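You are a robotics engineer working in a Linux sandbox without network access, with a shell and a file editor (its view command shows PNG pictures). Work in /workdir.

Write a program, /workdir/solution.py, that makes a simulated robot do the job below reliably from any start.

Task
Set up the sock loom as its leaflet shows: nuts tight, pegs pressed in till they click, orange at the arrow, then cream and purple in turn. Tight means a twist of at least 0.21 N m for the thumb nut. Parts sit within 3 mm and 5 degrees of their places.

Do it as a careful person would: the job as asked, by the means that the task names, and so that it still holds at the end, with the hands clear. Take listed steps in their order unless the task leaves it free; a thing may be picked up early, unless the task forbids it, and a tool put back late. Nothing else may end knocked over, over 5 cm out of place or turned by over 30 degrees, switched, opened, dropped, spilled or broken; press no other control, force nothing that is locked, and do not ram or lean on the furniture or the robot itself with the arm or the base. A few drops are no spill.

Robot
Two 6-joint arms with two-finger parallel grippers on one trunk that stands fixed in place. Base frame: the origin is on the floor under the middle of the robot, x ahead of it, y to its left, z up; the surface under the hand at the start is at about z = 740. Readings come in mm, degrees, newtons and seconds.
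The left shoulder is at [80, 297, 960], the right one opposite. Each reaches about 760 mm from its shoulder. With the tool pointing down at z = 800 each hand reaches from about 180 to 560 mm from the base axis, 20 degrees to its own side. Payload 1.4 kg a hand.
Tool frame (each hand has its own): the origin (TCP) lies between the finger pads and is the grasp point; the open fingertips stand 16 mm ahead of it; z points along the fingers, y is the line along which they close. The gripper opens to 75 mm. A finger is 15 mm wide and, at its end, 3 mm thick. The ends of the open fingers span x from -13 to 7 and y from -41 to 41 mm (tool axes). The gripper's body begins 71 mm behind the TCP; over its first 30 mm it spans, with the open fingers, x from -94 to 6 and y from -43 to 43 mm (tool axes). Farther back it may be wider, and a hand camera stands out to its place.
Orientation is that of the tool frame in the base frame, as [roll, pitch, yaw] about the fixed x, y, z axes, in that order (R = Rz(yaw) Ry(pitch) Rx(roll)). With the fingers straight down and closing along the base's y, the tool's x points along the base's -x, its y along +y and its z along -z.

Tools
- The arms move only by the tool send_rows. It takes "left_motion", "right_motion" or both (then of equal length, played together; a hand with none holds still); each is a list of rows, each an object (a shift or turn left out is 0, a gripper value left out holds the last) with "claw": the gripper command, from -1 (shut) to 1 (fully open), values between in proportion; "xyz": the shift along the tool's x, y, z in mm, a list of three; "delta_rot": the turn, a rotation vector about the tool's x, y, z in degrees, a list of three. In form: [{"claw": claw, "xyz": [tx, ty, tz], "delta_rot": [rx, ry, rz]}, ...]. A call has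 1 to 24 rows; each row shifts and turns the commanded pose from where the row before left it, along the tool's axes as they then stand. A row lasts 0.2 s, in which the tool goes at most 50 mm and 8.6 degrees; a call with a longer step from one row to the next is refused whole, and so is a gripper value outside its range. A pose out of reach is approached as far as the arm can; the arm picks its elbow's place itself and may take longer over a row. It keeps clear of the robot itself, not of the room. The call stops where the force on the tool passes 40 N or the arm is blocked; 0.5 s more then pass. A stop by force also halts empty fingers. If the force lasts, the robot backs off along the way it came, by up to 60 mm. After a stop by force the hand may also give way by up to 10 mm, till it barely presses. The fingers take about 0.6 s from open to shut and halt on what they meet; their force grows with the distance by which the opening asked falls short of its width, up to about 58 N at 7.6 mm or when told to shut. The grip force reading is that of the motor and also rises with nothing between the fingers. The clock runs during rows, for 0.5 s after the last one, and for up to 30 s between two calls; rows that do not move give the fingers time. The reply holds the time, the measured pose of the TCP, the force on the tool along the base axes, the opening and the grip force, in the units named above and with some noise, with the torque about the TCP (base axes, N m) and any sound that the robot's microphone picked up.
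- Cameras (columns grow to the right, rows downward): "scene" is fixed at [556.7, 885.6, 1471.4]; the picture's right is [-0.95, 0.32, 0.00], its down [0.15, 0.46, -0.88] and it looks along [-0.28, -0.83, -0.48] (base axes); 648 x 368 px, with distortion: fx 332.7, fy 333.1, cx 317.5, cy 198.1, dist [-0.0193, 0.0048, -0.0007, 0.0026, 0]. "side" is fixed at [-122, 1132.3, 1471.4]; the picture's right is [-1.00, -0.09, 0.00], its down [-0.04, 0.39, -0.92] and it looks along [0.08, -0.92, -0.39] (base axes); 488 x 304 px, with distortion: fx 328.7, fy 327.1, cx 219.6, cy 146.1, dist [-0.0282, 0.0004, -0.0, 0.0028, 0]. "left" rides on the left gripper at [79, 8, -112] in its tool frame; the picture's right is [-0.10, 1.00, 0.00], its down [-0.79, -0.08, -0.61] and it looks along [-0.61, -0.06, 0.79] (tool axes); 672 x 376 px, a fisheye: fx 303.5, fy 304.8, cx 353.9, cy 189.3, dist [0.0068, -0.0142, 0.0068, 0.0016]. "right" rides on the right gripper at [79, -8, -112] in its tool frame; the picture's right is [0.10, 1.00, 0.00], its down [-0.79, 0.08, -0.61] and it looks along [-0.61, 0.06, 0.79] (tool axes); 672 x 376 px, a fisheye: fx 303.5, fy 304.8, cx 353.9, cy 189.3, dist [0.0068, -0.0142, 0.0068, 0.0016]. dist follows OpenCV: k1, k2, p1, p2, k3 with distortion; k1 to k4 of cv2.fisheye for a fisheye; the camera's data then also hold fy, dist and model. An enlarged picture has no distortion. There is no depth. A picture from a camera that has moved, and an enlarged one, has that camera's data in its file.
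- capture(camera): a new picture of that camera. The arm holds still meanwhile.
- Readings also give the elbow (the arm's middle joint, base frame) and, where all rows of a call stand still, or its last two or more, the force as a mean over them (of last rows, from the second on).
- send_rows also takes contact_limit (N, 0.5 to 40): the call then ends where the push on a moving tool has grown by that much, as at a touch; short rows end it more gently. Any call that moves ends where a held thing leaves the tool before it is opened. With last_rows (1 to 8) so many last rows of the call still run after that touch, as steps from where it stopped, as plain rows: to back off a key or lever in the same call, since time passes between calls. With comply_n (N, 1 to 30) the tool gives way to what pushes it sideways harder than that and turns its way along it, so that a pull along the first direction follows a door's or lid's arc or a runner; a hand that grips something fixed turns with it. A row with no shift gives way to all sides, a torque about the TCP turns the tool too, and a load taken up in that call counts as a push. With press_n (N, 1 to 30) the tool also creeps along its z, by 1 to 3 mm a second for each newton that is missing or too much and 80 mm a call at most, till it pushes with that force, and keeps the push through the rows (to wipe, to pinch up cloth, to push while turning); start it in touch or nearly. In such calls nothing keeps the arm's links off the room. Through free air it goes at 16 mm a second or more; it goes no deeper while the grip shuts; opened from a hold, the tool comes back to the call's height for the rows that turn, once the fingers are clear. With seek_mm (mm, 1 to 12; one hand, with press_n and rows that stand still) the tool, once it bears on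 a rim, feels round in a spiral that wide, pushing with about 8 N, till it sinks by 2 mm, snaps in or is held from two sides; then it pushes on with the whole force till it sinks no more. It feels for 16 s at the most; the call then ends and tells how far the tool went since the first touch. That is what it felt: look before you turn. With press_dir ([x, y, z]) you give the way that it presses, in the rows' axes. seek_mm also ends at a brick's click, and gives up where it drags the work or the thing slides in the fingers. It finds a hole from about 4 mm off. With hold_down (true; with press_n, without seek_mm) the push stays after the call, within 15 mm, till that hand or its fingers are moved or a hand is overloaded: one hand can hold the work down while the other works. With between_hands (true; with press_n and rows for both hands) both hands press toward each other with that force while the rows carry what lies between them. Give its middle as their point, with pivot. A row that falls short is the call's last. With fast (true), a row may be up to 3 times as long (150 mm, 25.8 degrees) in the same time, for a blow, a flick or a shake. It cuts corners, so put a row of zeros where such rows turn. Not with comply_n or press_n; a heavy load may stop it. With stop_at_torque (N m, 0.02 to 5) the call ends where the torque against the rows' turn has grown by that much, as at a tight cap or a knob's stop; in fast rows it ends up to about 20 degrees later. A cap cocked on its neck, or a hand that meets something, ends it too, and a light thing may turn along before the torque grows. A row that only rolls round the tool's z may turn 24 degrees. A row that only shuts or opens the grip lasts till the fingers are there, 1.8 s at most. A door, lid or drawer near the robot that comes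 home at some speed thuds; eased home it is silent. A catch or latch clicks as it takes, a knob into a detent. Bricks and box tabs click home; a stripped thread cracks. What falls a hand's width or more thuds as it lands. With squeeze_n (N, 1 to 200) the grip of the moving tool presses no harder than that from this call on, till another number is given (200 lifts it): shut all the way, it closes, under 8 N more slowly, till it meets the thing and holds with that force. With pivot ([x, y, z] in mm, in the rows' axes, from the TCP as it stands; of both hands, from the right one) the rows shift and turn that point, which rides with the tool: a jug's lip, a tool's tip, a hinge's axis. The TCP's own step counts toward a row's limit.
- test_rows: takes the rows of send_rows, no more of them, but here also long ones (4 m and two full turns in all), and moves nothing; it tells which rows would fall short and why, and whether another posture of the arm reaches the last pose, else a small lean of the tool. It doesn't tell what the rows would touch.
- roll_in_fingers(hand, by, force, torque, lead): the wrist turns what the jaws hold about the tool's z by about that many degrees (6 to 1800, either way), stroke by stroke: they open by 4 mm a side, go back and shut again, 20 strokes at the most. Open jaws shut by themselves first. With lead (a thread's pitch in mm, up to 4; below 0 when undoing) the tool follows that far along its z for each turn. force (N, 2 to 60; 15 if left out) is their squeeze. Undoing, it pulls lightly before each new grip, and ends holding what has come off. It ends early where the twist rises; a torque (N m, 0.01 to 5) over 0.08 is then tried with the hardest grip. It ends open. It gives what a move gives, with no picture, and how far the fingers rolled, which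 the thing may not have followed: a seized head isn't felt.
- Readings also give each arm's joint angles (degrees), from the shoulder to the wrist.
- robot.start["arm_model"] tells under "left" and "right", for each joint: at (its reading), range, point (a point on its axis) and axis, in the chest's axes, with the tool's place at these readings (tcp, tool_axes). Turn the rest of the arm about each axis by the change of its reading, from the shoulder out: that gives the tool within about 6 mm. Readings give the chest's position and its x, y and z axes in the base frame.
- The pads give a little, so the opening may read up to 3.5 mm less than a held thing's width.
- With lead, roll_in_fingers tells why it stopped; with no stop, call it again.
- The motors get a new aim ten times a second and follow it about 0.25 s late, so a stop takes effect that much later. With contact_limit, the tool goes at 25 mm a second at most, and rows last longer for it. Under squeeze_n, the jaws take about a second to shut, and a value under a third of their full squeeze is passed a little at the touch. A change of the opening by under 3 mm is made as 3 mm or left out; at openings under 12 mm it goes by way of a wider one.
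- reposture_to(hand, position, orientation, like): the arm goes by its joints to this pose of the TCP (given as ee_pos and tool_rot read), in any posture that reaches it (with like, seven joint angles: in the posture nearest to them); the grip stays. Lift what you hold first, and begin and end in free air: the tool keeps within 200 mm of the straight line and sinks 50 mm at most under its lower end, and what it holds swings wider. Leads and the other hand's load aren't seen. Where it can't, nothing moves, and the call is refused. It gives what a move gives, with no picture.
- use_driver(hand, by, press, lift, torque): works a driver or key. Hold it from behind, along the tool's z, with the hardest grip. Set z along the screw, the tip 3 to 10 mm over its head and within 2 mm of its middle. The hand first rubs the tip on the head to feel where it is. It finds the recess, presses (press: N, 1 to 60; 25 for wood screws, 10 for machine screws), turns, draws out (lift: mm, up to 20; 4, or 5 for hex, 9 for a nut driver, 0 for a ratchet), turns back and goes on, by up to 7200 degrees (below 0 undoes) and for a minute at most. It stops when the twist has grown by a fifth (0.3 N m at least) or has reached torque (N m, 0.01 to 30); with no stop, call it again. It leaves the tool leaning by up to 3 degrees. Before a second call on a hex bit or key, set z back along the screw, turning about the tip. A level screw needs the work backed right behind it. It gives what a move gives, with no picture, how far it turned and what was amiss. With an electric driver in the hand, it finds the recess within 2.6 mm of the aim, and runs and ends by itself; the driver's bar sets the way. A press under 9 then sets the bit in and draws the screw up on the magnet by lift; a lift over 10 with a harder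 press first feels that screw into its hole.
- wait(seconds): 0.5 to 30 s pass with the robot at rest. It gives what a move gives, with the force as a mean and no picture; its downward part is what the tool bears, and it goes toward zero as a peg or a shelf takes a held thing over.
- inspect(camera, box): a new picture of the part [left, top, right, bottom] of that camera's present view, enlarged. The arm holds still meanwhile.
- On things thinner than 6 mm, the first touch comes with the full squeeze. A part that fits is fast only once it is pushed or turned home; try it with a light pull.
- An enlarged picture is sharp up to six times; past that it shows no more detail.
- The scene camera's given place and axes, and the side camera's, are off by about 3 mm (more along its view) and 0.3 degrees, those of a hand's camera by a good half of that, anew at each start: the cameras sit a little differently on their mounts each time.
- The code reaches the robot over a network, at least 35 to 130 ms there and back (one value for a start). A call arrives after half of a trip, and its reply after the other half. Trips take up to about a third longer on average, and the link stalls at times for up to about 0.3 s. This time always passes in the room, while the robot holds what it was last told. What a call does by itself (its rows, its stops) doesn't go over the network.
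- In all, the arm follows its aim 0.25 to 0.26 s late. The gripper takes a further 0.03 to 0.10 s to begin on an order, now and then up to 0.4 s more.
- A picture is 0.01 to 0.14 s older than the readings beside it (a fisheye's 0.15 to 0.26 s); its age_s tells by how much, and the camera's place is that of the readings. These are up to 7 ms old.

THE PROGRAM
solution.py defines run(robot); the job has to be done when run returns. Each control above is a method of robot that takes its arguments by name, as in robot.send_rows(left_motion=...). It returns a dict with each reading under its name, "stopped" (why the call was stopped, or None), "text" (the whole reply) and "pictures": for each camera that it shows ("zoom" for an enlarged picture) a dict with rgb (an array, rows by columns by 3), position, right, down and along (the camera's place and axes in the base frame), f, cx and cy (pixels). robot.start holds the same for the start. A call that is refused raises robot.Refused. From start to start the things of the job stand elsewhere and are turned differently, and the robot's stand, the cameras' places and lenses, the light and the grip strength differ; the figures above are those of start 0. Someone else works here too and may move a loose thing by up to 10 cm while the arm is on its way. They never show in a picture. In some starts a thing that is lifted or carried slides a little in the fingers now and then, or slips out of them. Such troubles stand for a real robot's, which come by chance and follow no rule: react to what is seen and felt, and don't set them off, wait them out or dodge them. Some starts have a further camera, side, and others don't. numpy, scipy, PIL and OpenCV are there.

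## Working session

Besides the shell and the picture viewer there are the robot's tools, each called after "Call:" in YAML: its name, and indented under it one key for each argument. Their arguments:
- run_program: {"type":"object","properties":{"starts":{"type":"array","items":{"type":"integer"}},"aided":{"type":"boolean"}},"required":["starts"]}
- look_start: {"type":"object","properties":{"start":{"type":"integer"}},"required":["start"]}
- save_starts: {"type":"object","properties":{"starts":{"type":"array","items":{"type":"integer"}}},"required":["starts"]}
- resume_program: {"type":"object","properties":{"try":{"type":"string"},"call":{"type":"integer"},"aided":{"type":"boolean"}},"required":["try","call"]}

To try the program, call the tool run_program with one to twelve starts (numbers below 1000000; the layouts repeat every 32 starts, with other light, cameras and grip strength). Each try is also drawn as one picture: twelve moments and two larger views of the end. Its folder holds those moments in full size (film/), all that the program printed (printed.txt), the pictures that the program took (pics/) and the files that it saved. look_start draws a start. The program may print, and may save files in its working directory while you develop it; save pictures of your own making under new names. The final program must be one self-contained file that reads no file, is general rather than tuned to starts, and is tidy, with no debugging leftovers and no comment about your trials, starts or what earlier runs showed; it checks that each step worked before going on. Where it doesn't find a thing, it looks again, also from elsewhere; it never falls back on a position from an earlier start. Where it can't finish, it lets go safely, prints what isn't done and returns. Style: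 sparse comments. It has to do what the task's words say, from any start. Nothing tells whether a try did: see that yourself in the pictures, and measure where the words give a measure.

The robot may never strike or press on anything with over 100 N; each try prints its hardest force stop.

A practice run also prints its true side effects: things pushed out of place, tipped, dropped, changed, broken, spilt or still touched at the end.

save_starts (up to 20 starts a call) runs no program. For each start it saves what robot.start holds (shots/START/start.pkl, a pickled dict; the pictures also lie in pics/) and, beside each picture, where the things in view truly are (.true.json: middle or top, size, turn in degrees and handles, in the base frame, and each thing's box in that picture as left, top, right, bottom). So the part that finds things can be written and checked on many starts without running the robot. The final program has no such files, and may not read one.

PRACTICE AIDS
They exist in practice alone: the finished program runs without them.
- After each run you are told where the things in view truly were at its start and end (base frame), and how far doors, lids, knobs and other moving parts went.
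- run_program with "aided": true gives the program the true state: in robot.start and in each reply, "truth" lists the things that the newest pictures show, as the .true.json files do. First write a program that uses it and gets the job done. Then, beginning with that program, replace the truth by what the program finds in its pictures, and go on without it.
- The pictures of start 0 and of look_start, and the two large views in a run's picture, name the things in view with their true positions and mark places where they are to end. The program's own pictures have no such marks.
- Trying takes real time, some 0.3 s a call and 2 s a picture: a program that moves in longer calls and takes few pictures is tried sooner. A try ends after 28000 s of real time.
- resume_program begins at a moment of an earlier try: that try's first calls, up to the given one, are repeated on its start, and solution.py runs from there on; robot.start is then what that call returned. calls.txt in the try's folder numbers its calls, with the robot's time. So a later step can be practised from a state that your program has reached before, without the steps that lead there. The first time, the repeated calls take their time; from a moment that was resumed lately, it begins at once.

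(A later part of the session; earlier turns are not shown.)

View /workdir/v/end048.png

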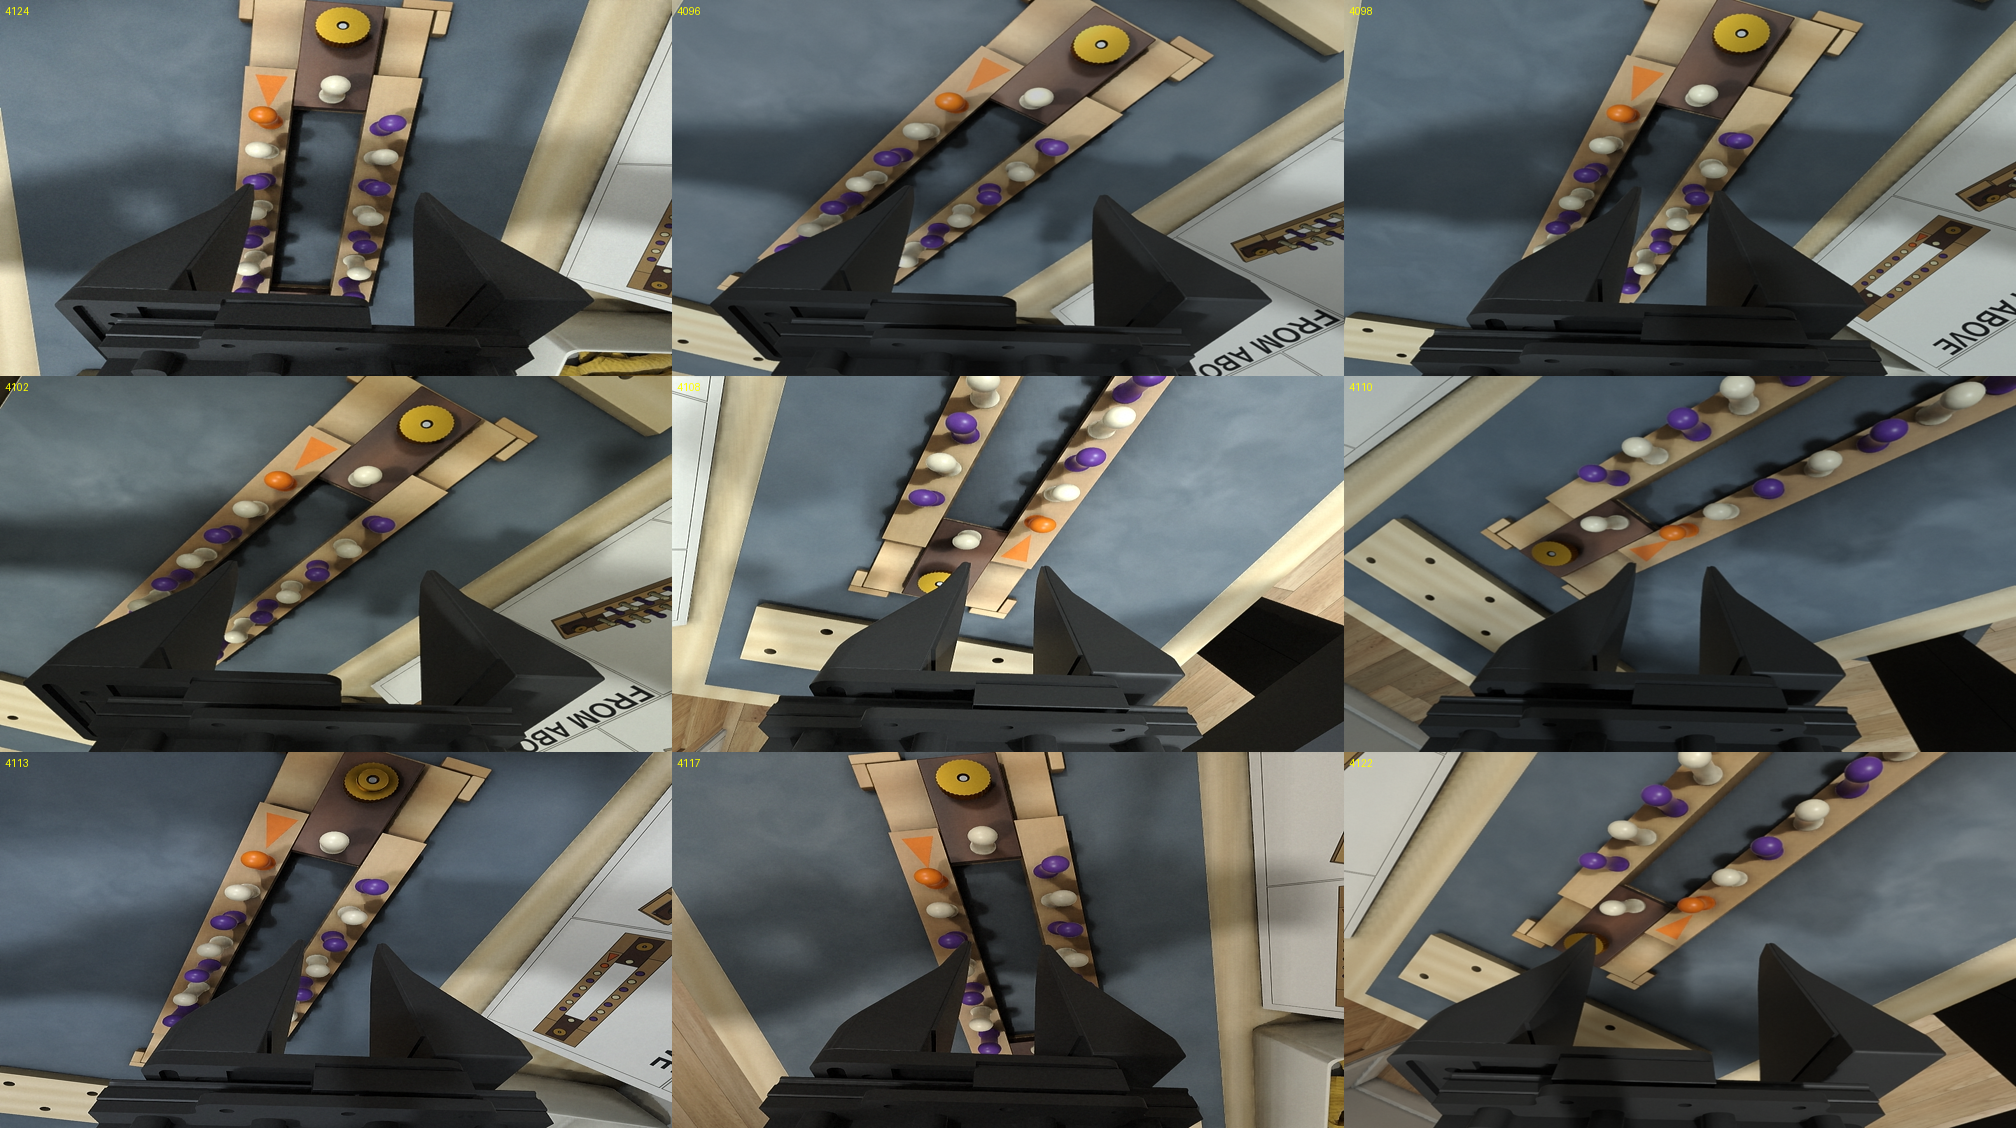

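View /workdir/v/end048b.png

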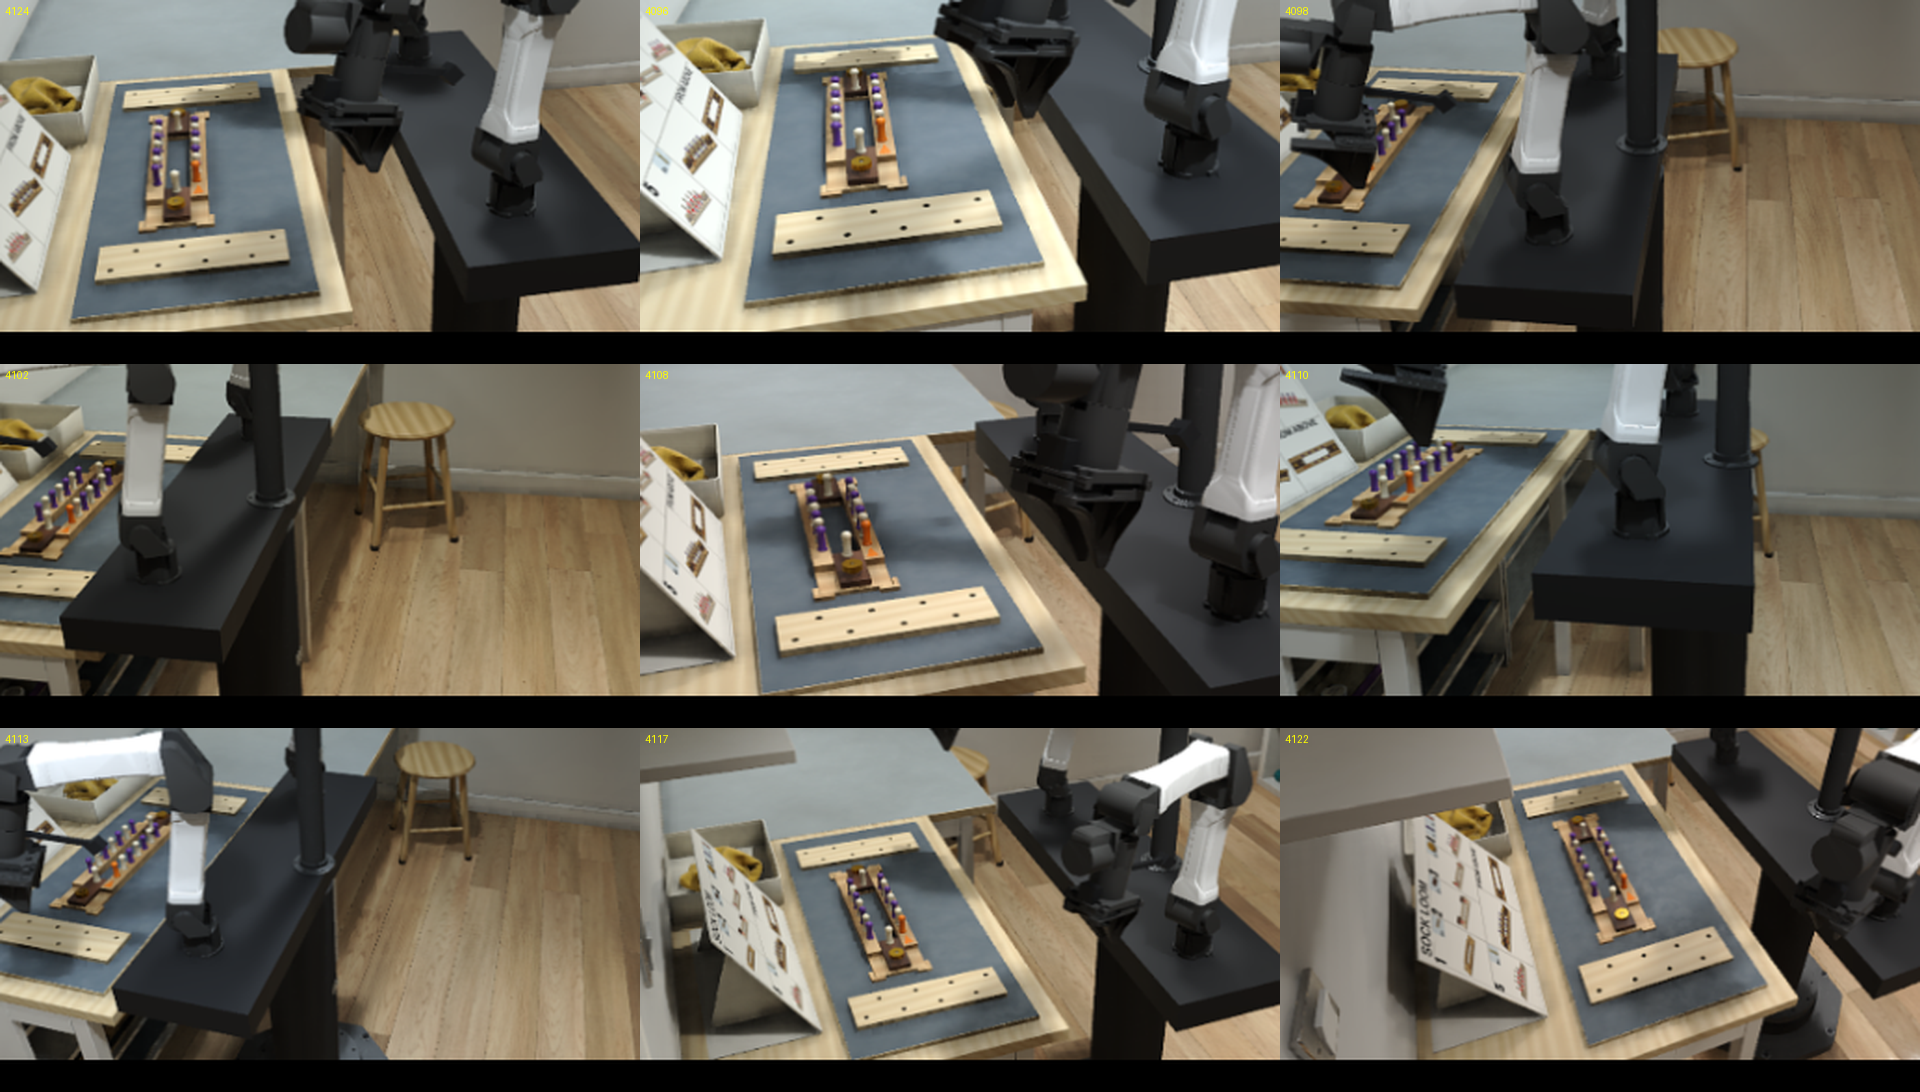

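```bash
cd /workdir; grep -n -i "nut" src/b_world.py src/d_find.py src/f_plan.py src/c_view.py src/e_arm.py; cat t55.py; ls runs/048_start4113/pics/*.png | sed 's/.*\///' | sort -n | head -90 | tr '\n' ' '
```

```text
src/b_world.py:34:# with x towards its peg hole; a nut's is the middle of its top.
src/b_world.py:40:    'nut': [lathe((-10, 13.85), (0, 13.85)), lathe((-15, 7), (-10, 7))]}
src/b_world.py:50:    'nut': np.c_[lathe((-7.5, 7))[::3], np.full(8, 7.5)]}
src/b_world.py:81:        return self.at(*{'peg': (0, 0, -19.8), 'bridge': (20, 0, -6), 'nut': (0, 0, -7)}[self.kind])
src/b_world.py:84:        return self.at(0, 0, {'peg': PEG_TIP, 'bridge': -12, 'nut': -15}[self.kind])
src/d_find.py:207:def lying_nut(view, middle):
src/d_find.py:208:    return fit(view, Thing('nut', 'brass', on_floor(view, view.project(middle), 10) + 5 * UP, np.eye(3)), (5, 5, 0.4), (1, 1, 1))
src/d_find.py:221:    if kind == 'nut':
src/d_find.py:222:        return tilted(view, lying_nut(view, middle))
src/d_find.py:253:            guesses.append(('nut', 'brass', middle, UP))
src/f_plan.py:127:    return Thing('nut', colour, spot + 7.5 * UP, np.eye(3)) if colour == 'brass' else peg_in(spot, colour)
src/f_plan.py:131:    """Poses in which a bridge or nut is set onto a stud. A bridge goes in with its near edge first, which also saves reach."""
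src/f_plan.py:161:    """The longest run of hand poses in which the arm can turn a nut clockwise, and the pads' spot on it."""
import glob,json,sys,cv2,numpy as np
from mont import mont
def pics(run):
    T={int(l.split()[0]):float(l.split()[1]) for l in open(f'runs/{run}/calls.txt') if l[0].isdigit()}
    F=sorted(glob.glob(f'runs/{run}/pics/*zoom.png'),key=lambda s:int(s.split('/')[-1].split('_')[0]))
    return [dict(json.load(open(f[:-3]+'json')),file=f,call=int(f.split('/')[-1].split('_')[0]),t=T.get(int(f.split('/')[-1].split('_')[0]),0)) for f in F]
if __name__=='__main__':
    P=pics(sys.argv[1]);ims=[]
    for i in eval(sys.argv[4]):
        im=cv2.imread(P[i]['file'])[::-1,::-1].copy();cv2.putText(im,'%d t%d'%(i%len(P),P[i]['t']),(10,50),0,1.6,(0,255,0),3);ims.append(im)
    mont(ims,'v/a.png',int(sys.argv[2]),float(sys.argv[3]))
000_left.png 000_right.png 000_scene.png 000_side.png 006_zoom.png 008_zoom.png 011_zoom.png 013_zoom.png 017_zoom.png 019_zoom.png 022_zoom.png 024_zoom.png 027_zoom.png 029_zoom.png 032_zoom.png 034_zoom.png 037_zoom.png 040_zoom.png 042_zoom.png 045_zoom.png 049_zoom.png 052_zoom.png 054_zoom.png 057_zoom.png 059_zoom.png 062_zoom.png 064_zoom.png 069_zoom.png 082_zoom.png 086_zoom.png 087_zoom.png 118_zoom.png 130_zoom.png 134_zoom.png 135_zoom.png 156_zoom.png 171_zoom.png 174_zoom.png 176_zoom.png 181_zoom.png 195_zoom.png 196_zoom.png 198_zoom.png 199_zoom.png 212_zoom.png 221_zoom.png 223_zoom.png 225_zoom.png 231_zoom.png 242_zoom.png 244_zoom.png 245_zoom.png 261_zoom.png 384_zoom.png 386_zoom.png 388_zoom.png 391_zoom.png 393_zoom.png 395_zoom.png 397_zoom.png 399_zoom.png 401_zoom.png 403_zoom.png 405_zoom.png 411_zoom.png 422_zoom.png 423_zoom.png 425_zoom.png 426_zoom.png 427_zoom.png 457_zoom.png 458_zoom.png 459_zoom.png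 489_zoom.png 490_zoom.png 517_zoom.png 518_zoom.png 519_zoom.png 545_zoom.png 546_zoom.png 547_zoom.png 571_zoom.png 572_zoom.png 573_zoom.png 598_zoom.png 599_zoom.png 600_zoom.png 625_zoom.png 626_zoom.png 627_zoom.png 
```

View /workdir/runs/048_start4113/pics/1623_zoom.png

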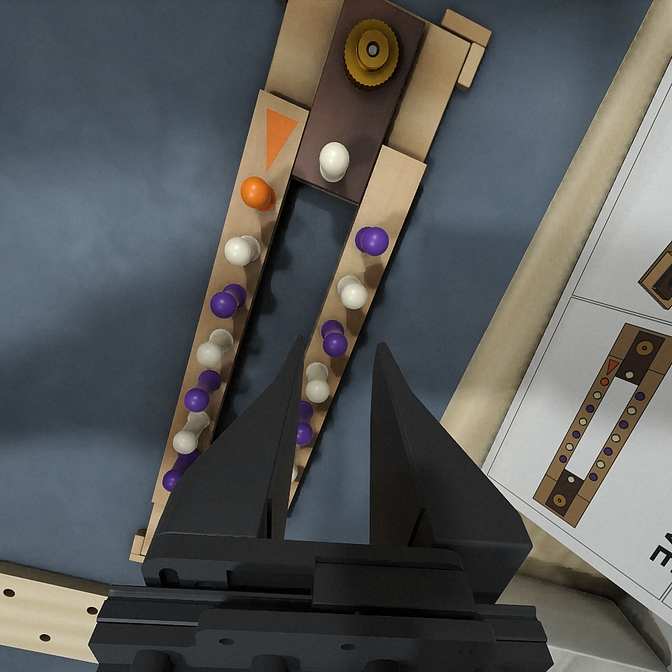

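View /workdir/runs/048_start4113/pics/1620_zoom.png

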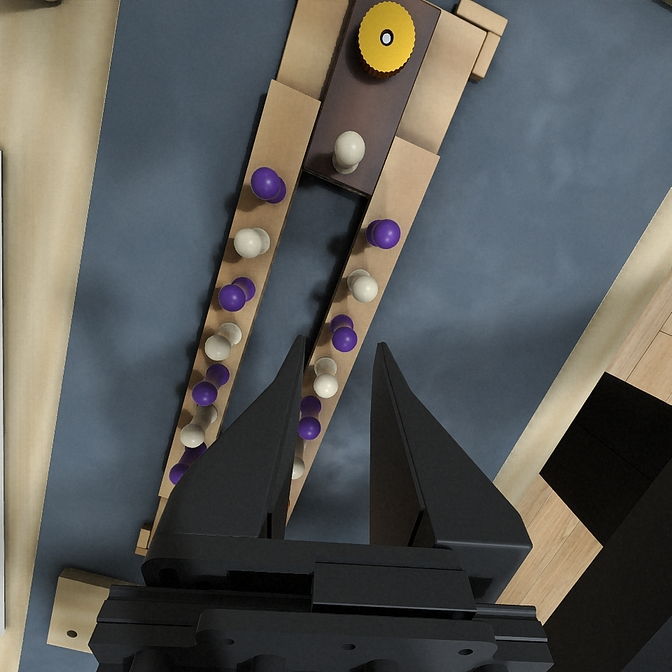

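```bash
cd /workdir; python3 t55.py 048_start4113 5 0.6 "list(range(37,54))"; sed -n 150,268p src/d_find.py
```

```text
            return cv2.dilate(slope / (slope + 0.06) * valid, np.ones((3, 3), np.uint8))

        flank, end = edges(-s, c), edges(c, s)
        flanks = np.minimum(*[mean(flank, (np.abs(along) < 20) & (np.abs(across - d) < 0.8)) for d in (6, -6)])
        ends = np.minimum(*[mean(end, (np.abs(along - d) < 1.5) & (np.abs(across) < 3)) for d in (26, -26)])
        for colour, like in enumerate(likes):
            score = (flanks + 0.5 * ends) * mean(like, (np.abs(along) < 24) & (np.abs(across) < 3.5))
            which[score > best] = turn, colour
            best = np.maximum(best, score)
    peaks = np.argwhere((best > 0.4) & (best == cv2.dilate(best, np.ones((11, 11), np.uint8))))
    for i, j in sorted(peaks, key=lambda peak: -best[tuple(peak)])[:22]:
        a, colour = which[i, j]
        yield P[i, j], np.array([np.cos(angles[a]), np.sin(angles[a]), 0]), PEG_COLOURS[colour]


def lying_peg(view, middle, way, colour):
    head, collar = on_floor(view, view.project(middle + 19 * way), HEAD), on_floor(view, view.project(middle - 15 * way), 7.5)
    return fit(view, Thing('peg', colour, head, peg_frame(head - collar)), (4, 4, 0.4), (1.5, 1.5, 10))


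def ground_gap(thing):
    spheres = thing.beads()
    return (box_gap(spheres[:, :3], GROUND) - spheres[:, 3] + 0.4).min()


def tilted(view, level):
    """The thing as found lying level, unless it fits clearly better when propped up on something."""
    if not 0.7 * LEAST[level.colour] < level.score < 0.85:
        return level
    free = level
    for _ in range(1 + (ground_gap(level) < -6)):
        free = fit(view, free, (5, 5, 4), (14, 14, 8), (5, 3, 2, 1.2, 0.8))
        free.p = free.p - (view.pos - free.middle()) / (view.pos - free.middle())[2] * ground_gap(free)
    free = fit(view, free, (2, 2, 0.5), (6, 6, 4), (2, 1.2, 0.8))
    lead = 0.08 if ground_gap(level) > -6 else -0.1
    return free if free.score > level.score + lead and norm(logm(free.R @ level.R.T)[:2]) < 0.6 else level


def peg_in(hole, colour, score=1.0):
    return Thing('peg', colour, hole - PEG_COLLAR * UP, np.eye(3), score)


def standing_peg(view, hole):
    core = view.project(peg_in(hole, None).beads()[:7, :3])
    colour = next((c for c in PEG_COLOURS[:2] if sample(view.like[c], core).mean() > 0.5), 'cream')
    return peg_in(hole, colour, max(0.01, fit(view, peg_in(hole, colour), (0.8, 0.8, 1), (1, 1, 1), (2.5, 1.5, 1, 0.8)).score))


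def blobs(view, colour, width, z):
    size = int(width * view.f / max(view.pos[2] - z, 100)) | 1
    mask = cv2.morphologyEx(((view.like[colour] > 0.5) * view.free).astype(np.uint8), cv2.MORPH_OPEN, np.ones((size, size), np.uint8))
    for contour in cv2.findContours(mask, cv2.RETR_EXTERNAL, cv2.CHAIN_APPROX_NONE)[0]:
        (x, y), (a, b), turn = cv2.minAreaRect(view.on_plane(contour[:, 0], z)[:, :2].astype(np.float32))
        if on_table(np.array([x, y]), 0):
            yield np.array([x, y, z]), max(a, b), min(a, b), turn + 90 * (b > a)


def lying_nut(view, middle):
    return fit(view, Thing('nut', 'brass', on_floor(view, view.project(middle), 10) + 5 * UP, np.eye(3)), (5, 5, 0.4), (1, 1, 1))


def lying_bridge(view, middle, turn):
    guess = Thing('bridge', 'brown', on_floor(view, view.project(middle), 6) + rot('z', turn) @ [-20, 0, 6], rot('z', turn))
    found = tilted(view, fit(view, guess, (6, 6, 0.4), (1, 1, 8), (9, 6, 4, 2, 1.2, 0.8)))
    ways = [found, found.moved(found.at(40, 0, 0), found.R @ rot('z', 180))]
    return min(ways, key=lambda t: hole_shade(view, t.p, t.R, 3.8) + hole_shade(view, t.at(HOLE_SPAN, 0, 0), t.R, 4.2))


def lying_thing(view, kind, colour, middle, way):
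    if kind == 'bridge':
        return lying_bridge(view, middle, heading(way))
    if kind == 'nut':
        return tilted(view, lying_nut(view, middle))
    return max((tilted(view, lying_peg(view, middle, s * way, colour)) for s in (1, -1)), key=lambda t: t.score)


def hole_shade(view, p, R, radius):
    """Brightness within a would-be hole against that round it."""
    inner, outer = (sample(view.rgb, view.project(place(p, R, lathe((0, r))))).mean() + 5 for r in (0.55 * radius, radius + 2.5))
    return inner / outer


def overlap(a, b):
    A, B = a.beads(), b.beads()
    return (A[:, None, 3] + B[:, 3] - norm(A[:, None, :3] - B[:, :3], axis=2)).max()


def hidden(view, P, things, margin):
    """Which points lie in line with these things in this view."""
    spheres = np.vstack([np.zeros((0, 4))] + [t.beads() for t in things])
    off = norm(np.cross(unit(P[:, None] - view.pos), spheres[:, :3] - view.pos), axis=2)
    return np.any(off < spheres[:, 3] + margin, 1)


def alike(a, b):
    return a.colour == b.colour and norm(a.p - b.p) < 8


def lying_things(view, known, backdrop, least):
    guesses = [(t.kind, t.colour, t.middle(), t.R[:, 2 if t.kind == 'peg' else 0]) for t in known]
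    guesses += [('peg', colour, middle, way) for middle, way, colour in bars(view, backdrop)]
    for middle, length, width, _ in blobs(view, 'brass', 4, MAT_Z + 8):
        if 14 < width and length < 75:
            guesses.append(('nut', 'brass', middle, UP))
    for middle, length, width, turn in blobs(view, 'brown', 12, MAT_Z + 8):
        if 25 < width < 75 and 60 < length < 125:
            guesses.append(('bridge', 'brown', middle, rot('z', turn)[:, 0]))
    kept = []
    for thing in sorted((lying_thing(view, *guess) for guess in guesses), key=lambda t: -t.score * (1 + t.seen)):
        free = ground_gap(thing) > -2 and backdrop.gap(thing.middle()) > 5
        bar = (least if free else LEAST)[thing.colour]
        if any(t.colour == thing.colour and norm(t.middle() - thing.middle()) < 7 for t in known):
            credible = thing.score > min(bar, LEAST[thing.colour] - 0.1) and thing.seen > 0.6
        else:
            credible = thing.score > bar and thing.seen > 0.9
        possible = on_table(thing.middle(), 3) and backdrop.gap(thing.middle()) > 2
        if credible and possible and unit(view.pos - thing.middle())[2] > 0.55 and all(overlap(thing, other) < 5 for other in kept):
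            kept.append(thing)
    return kept
```

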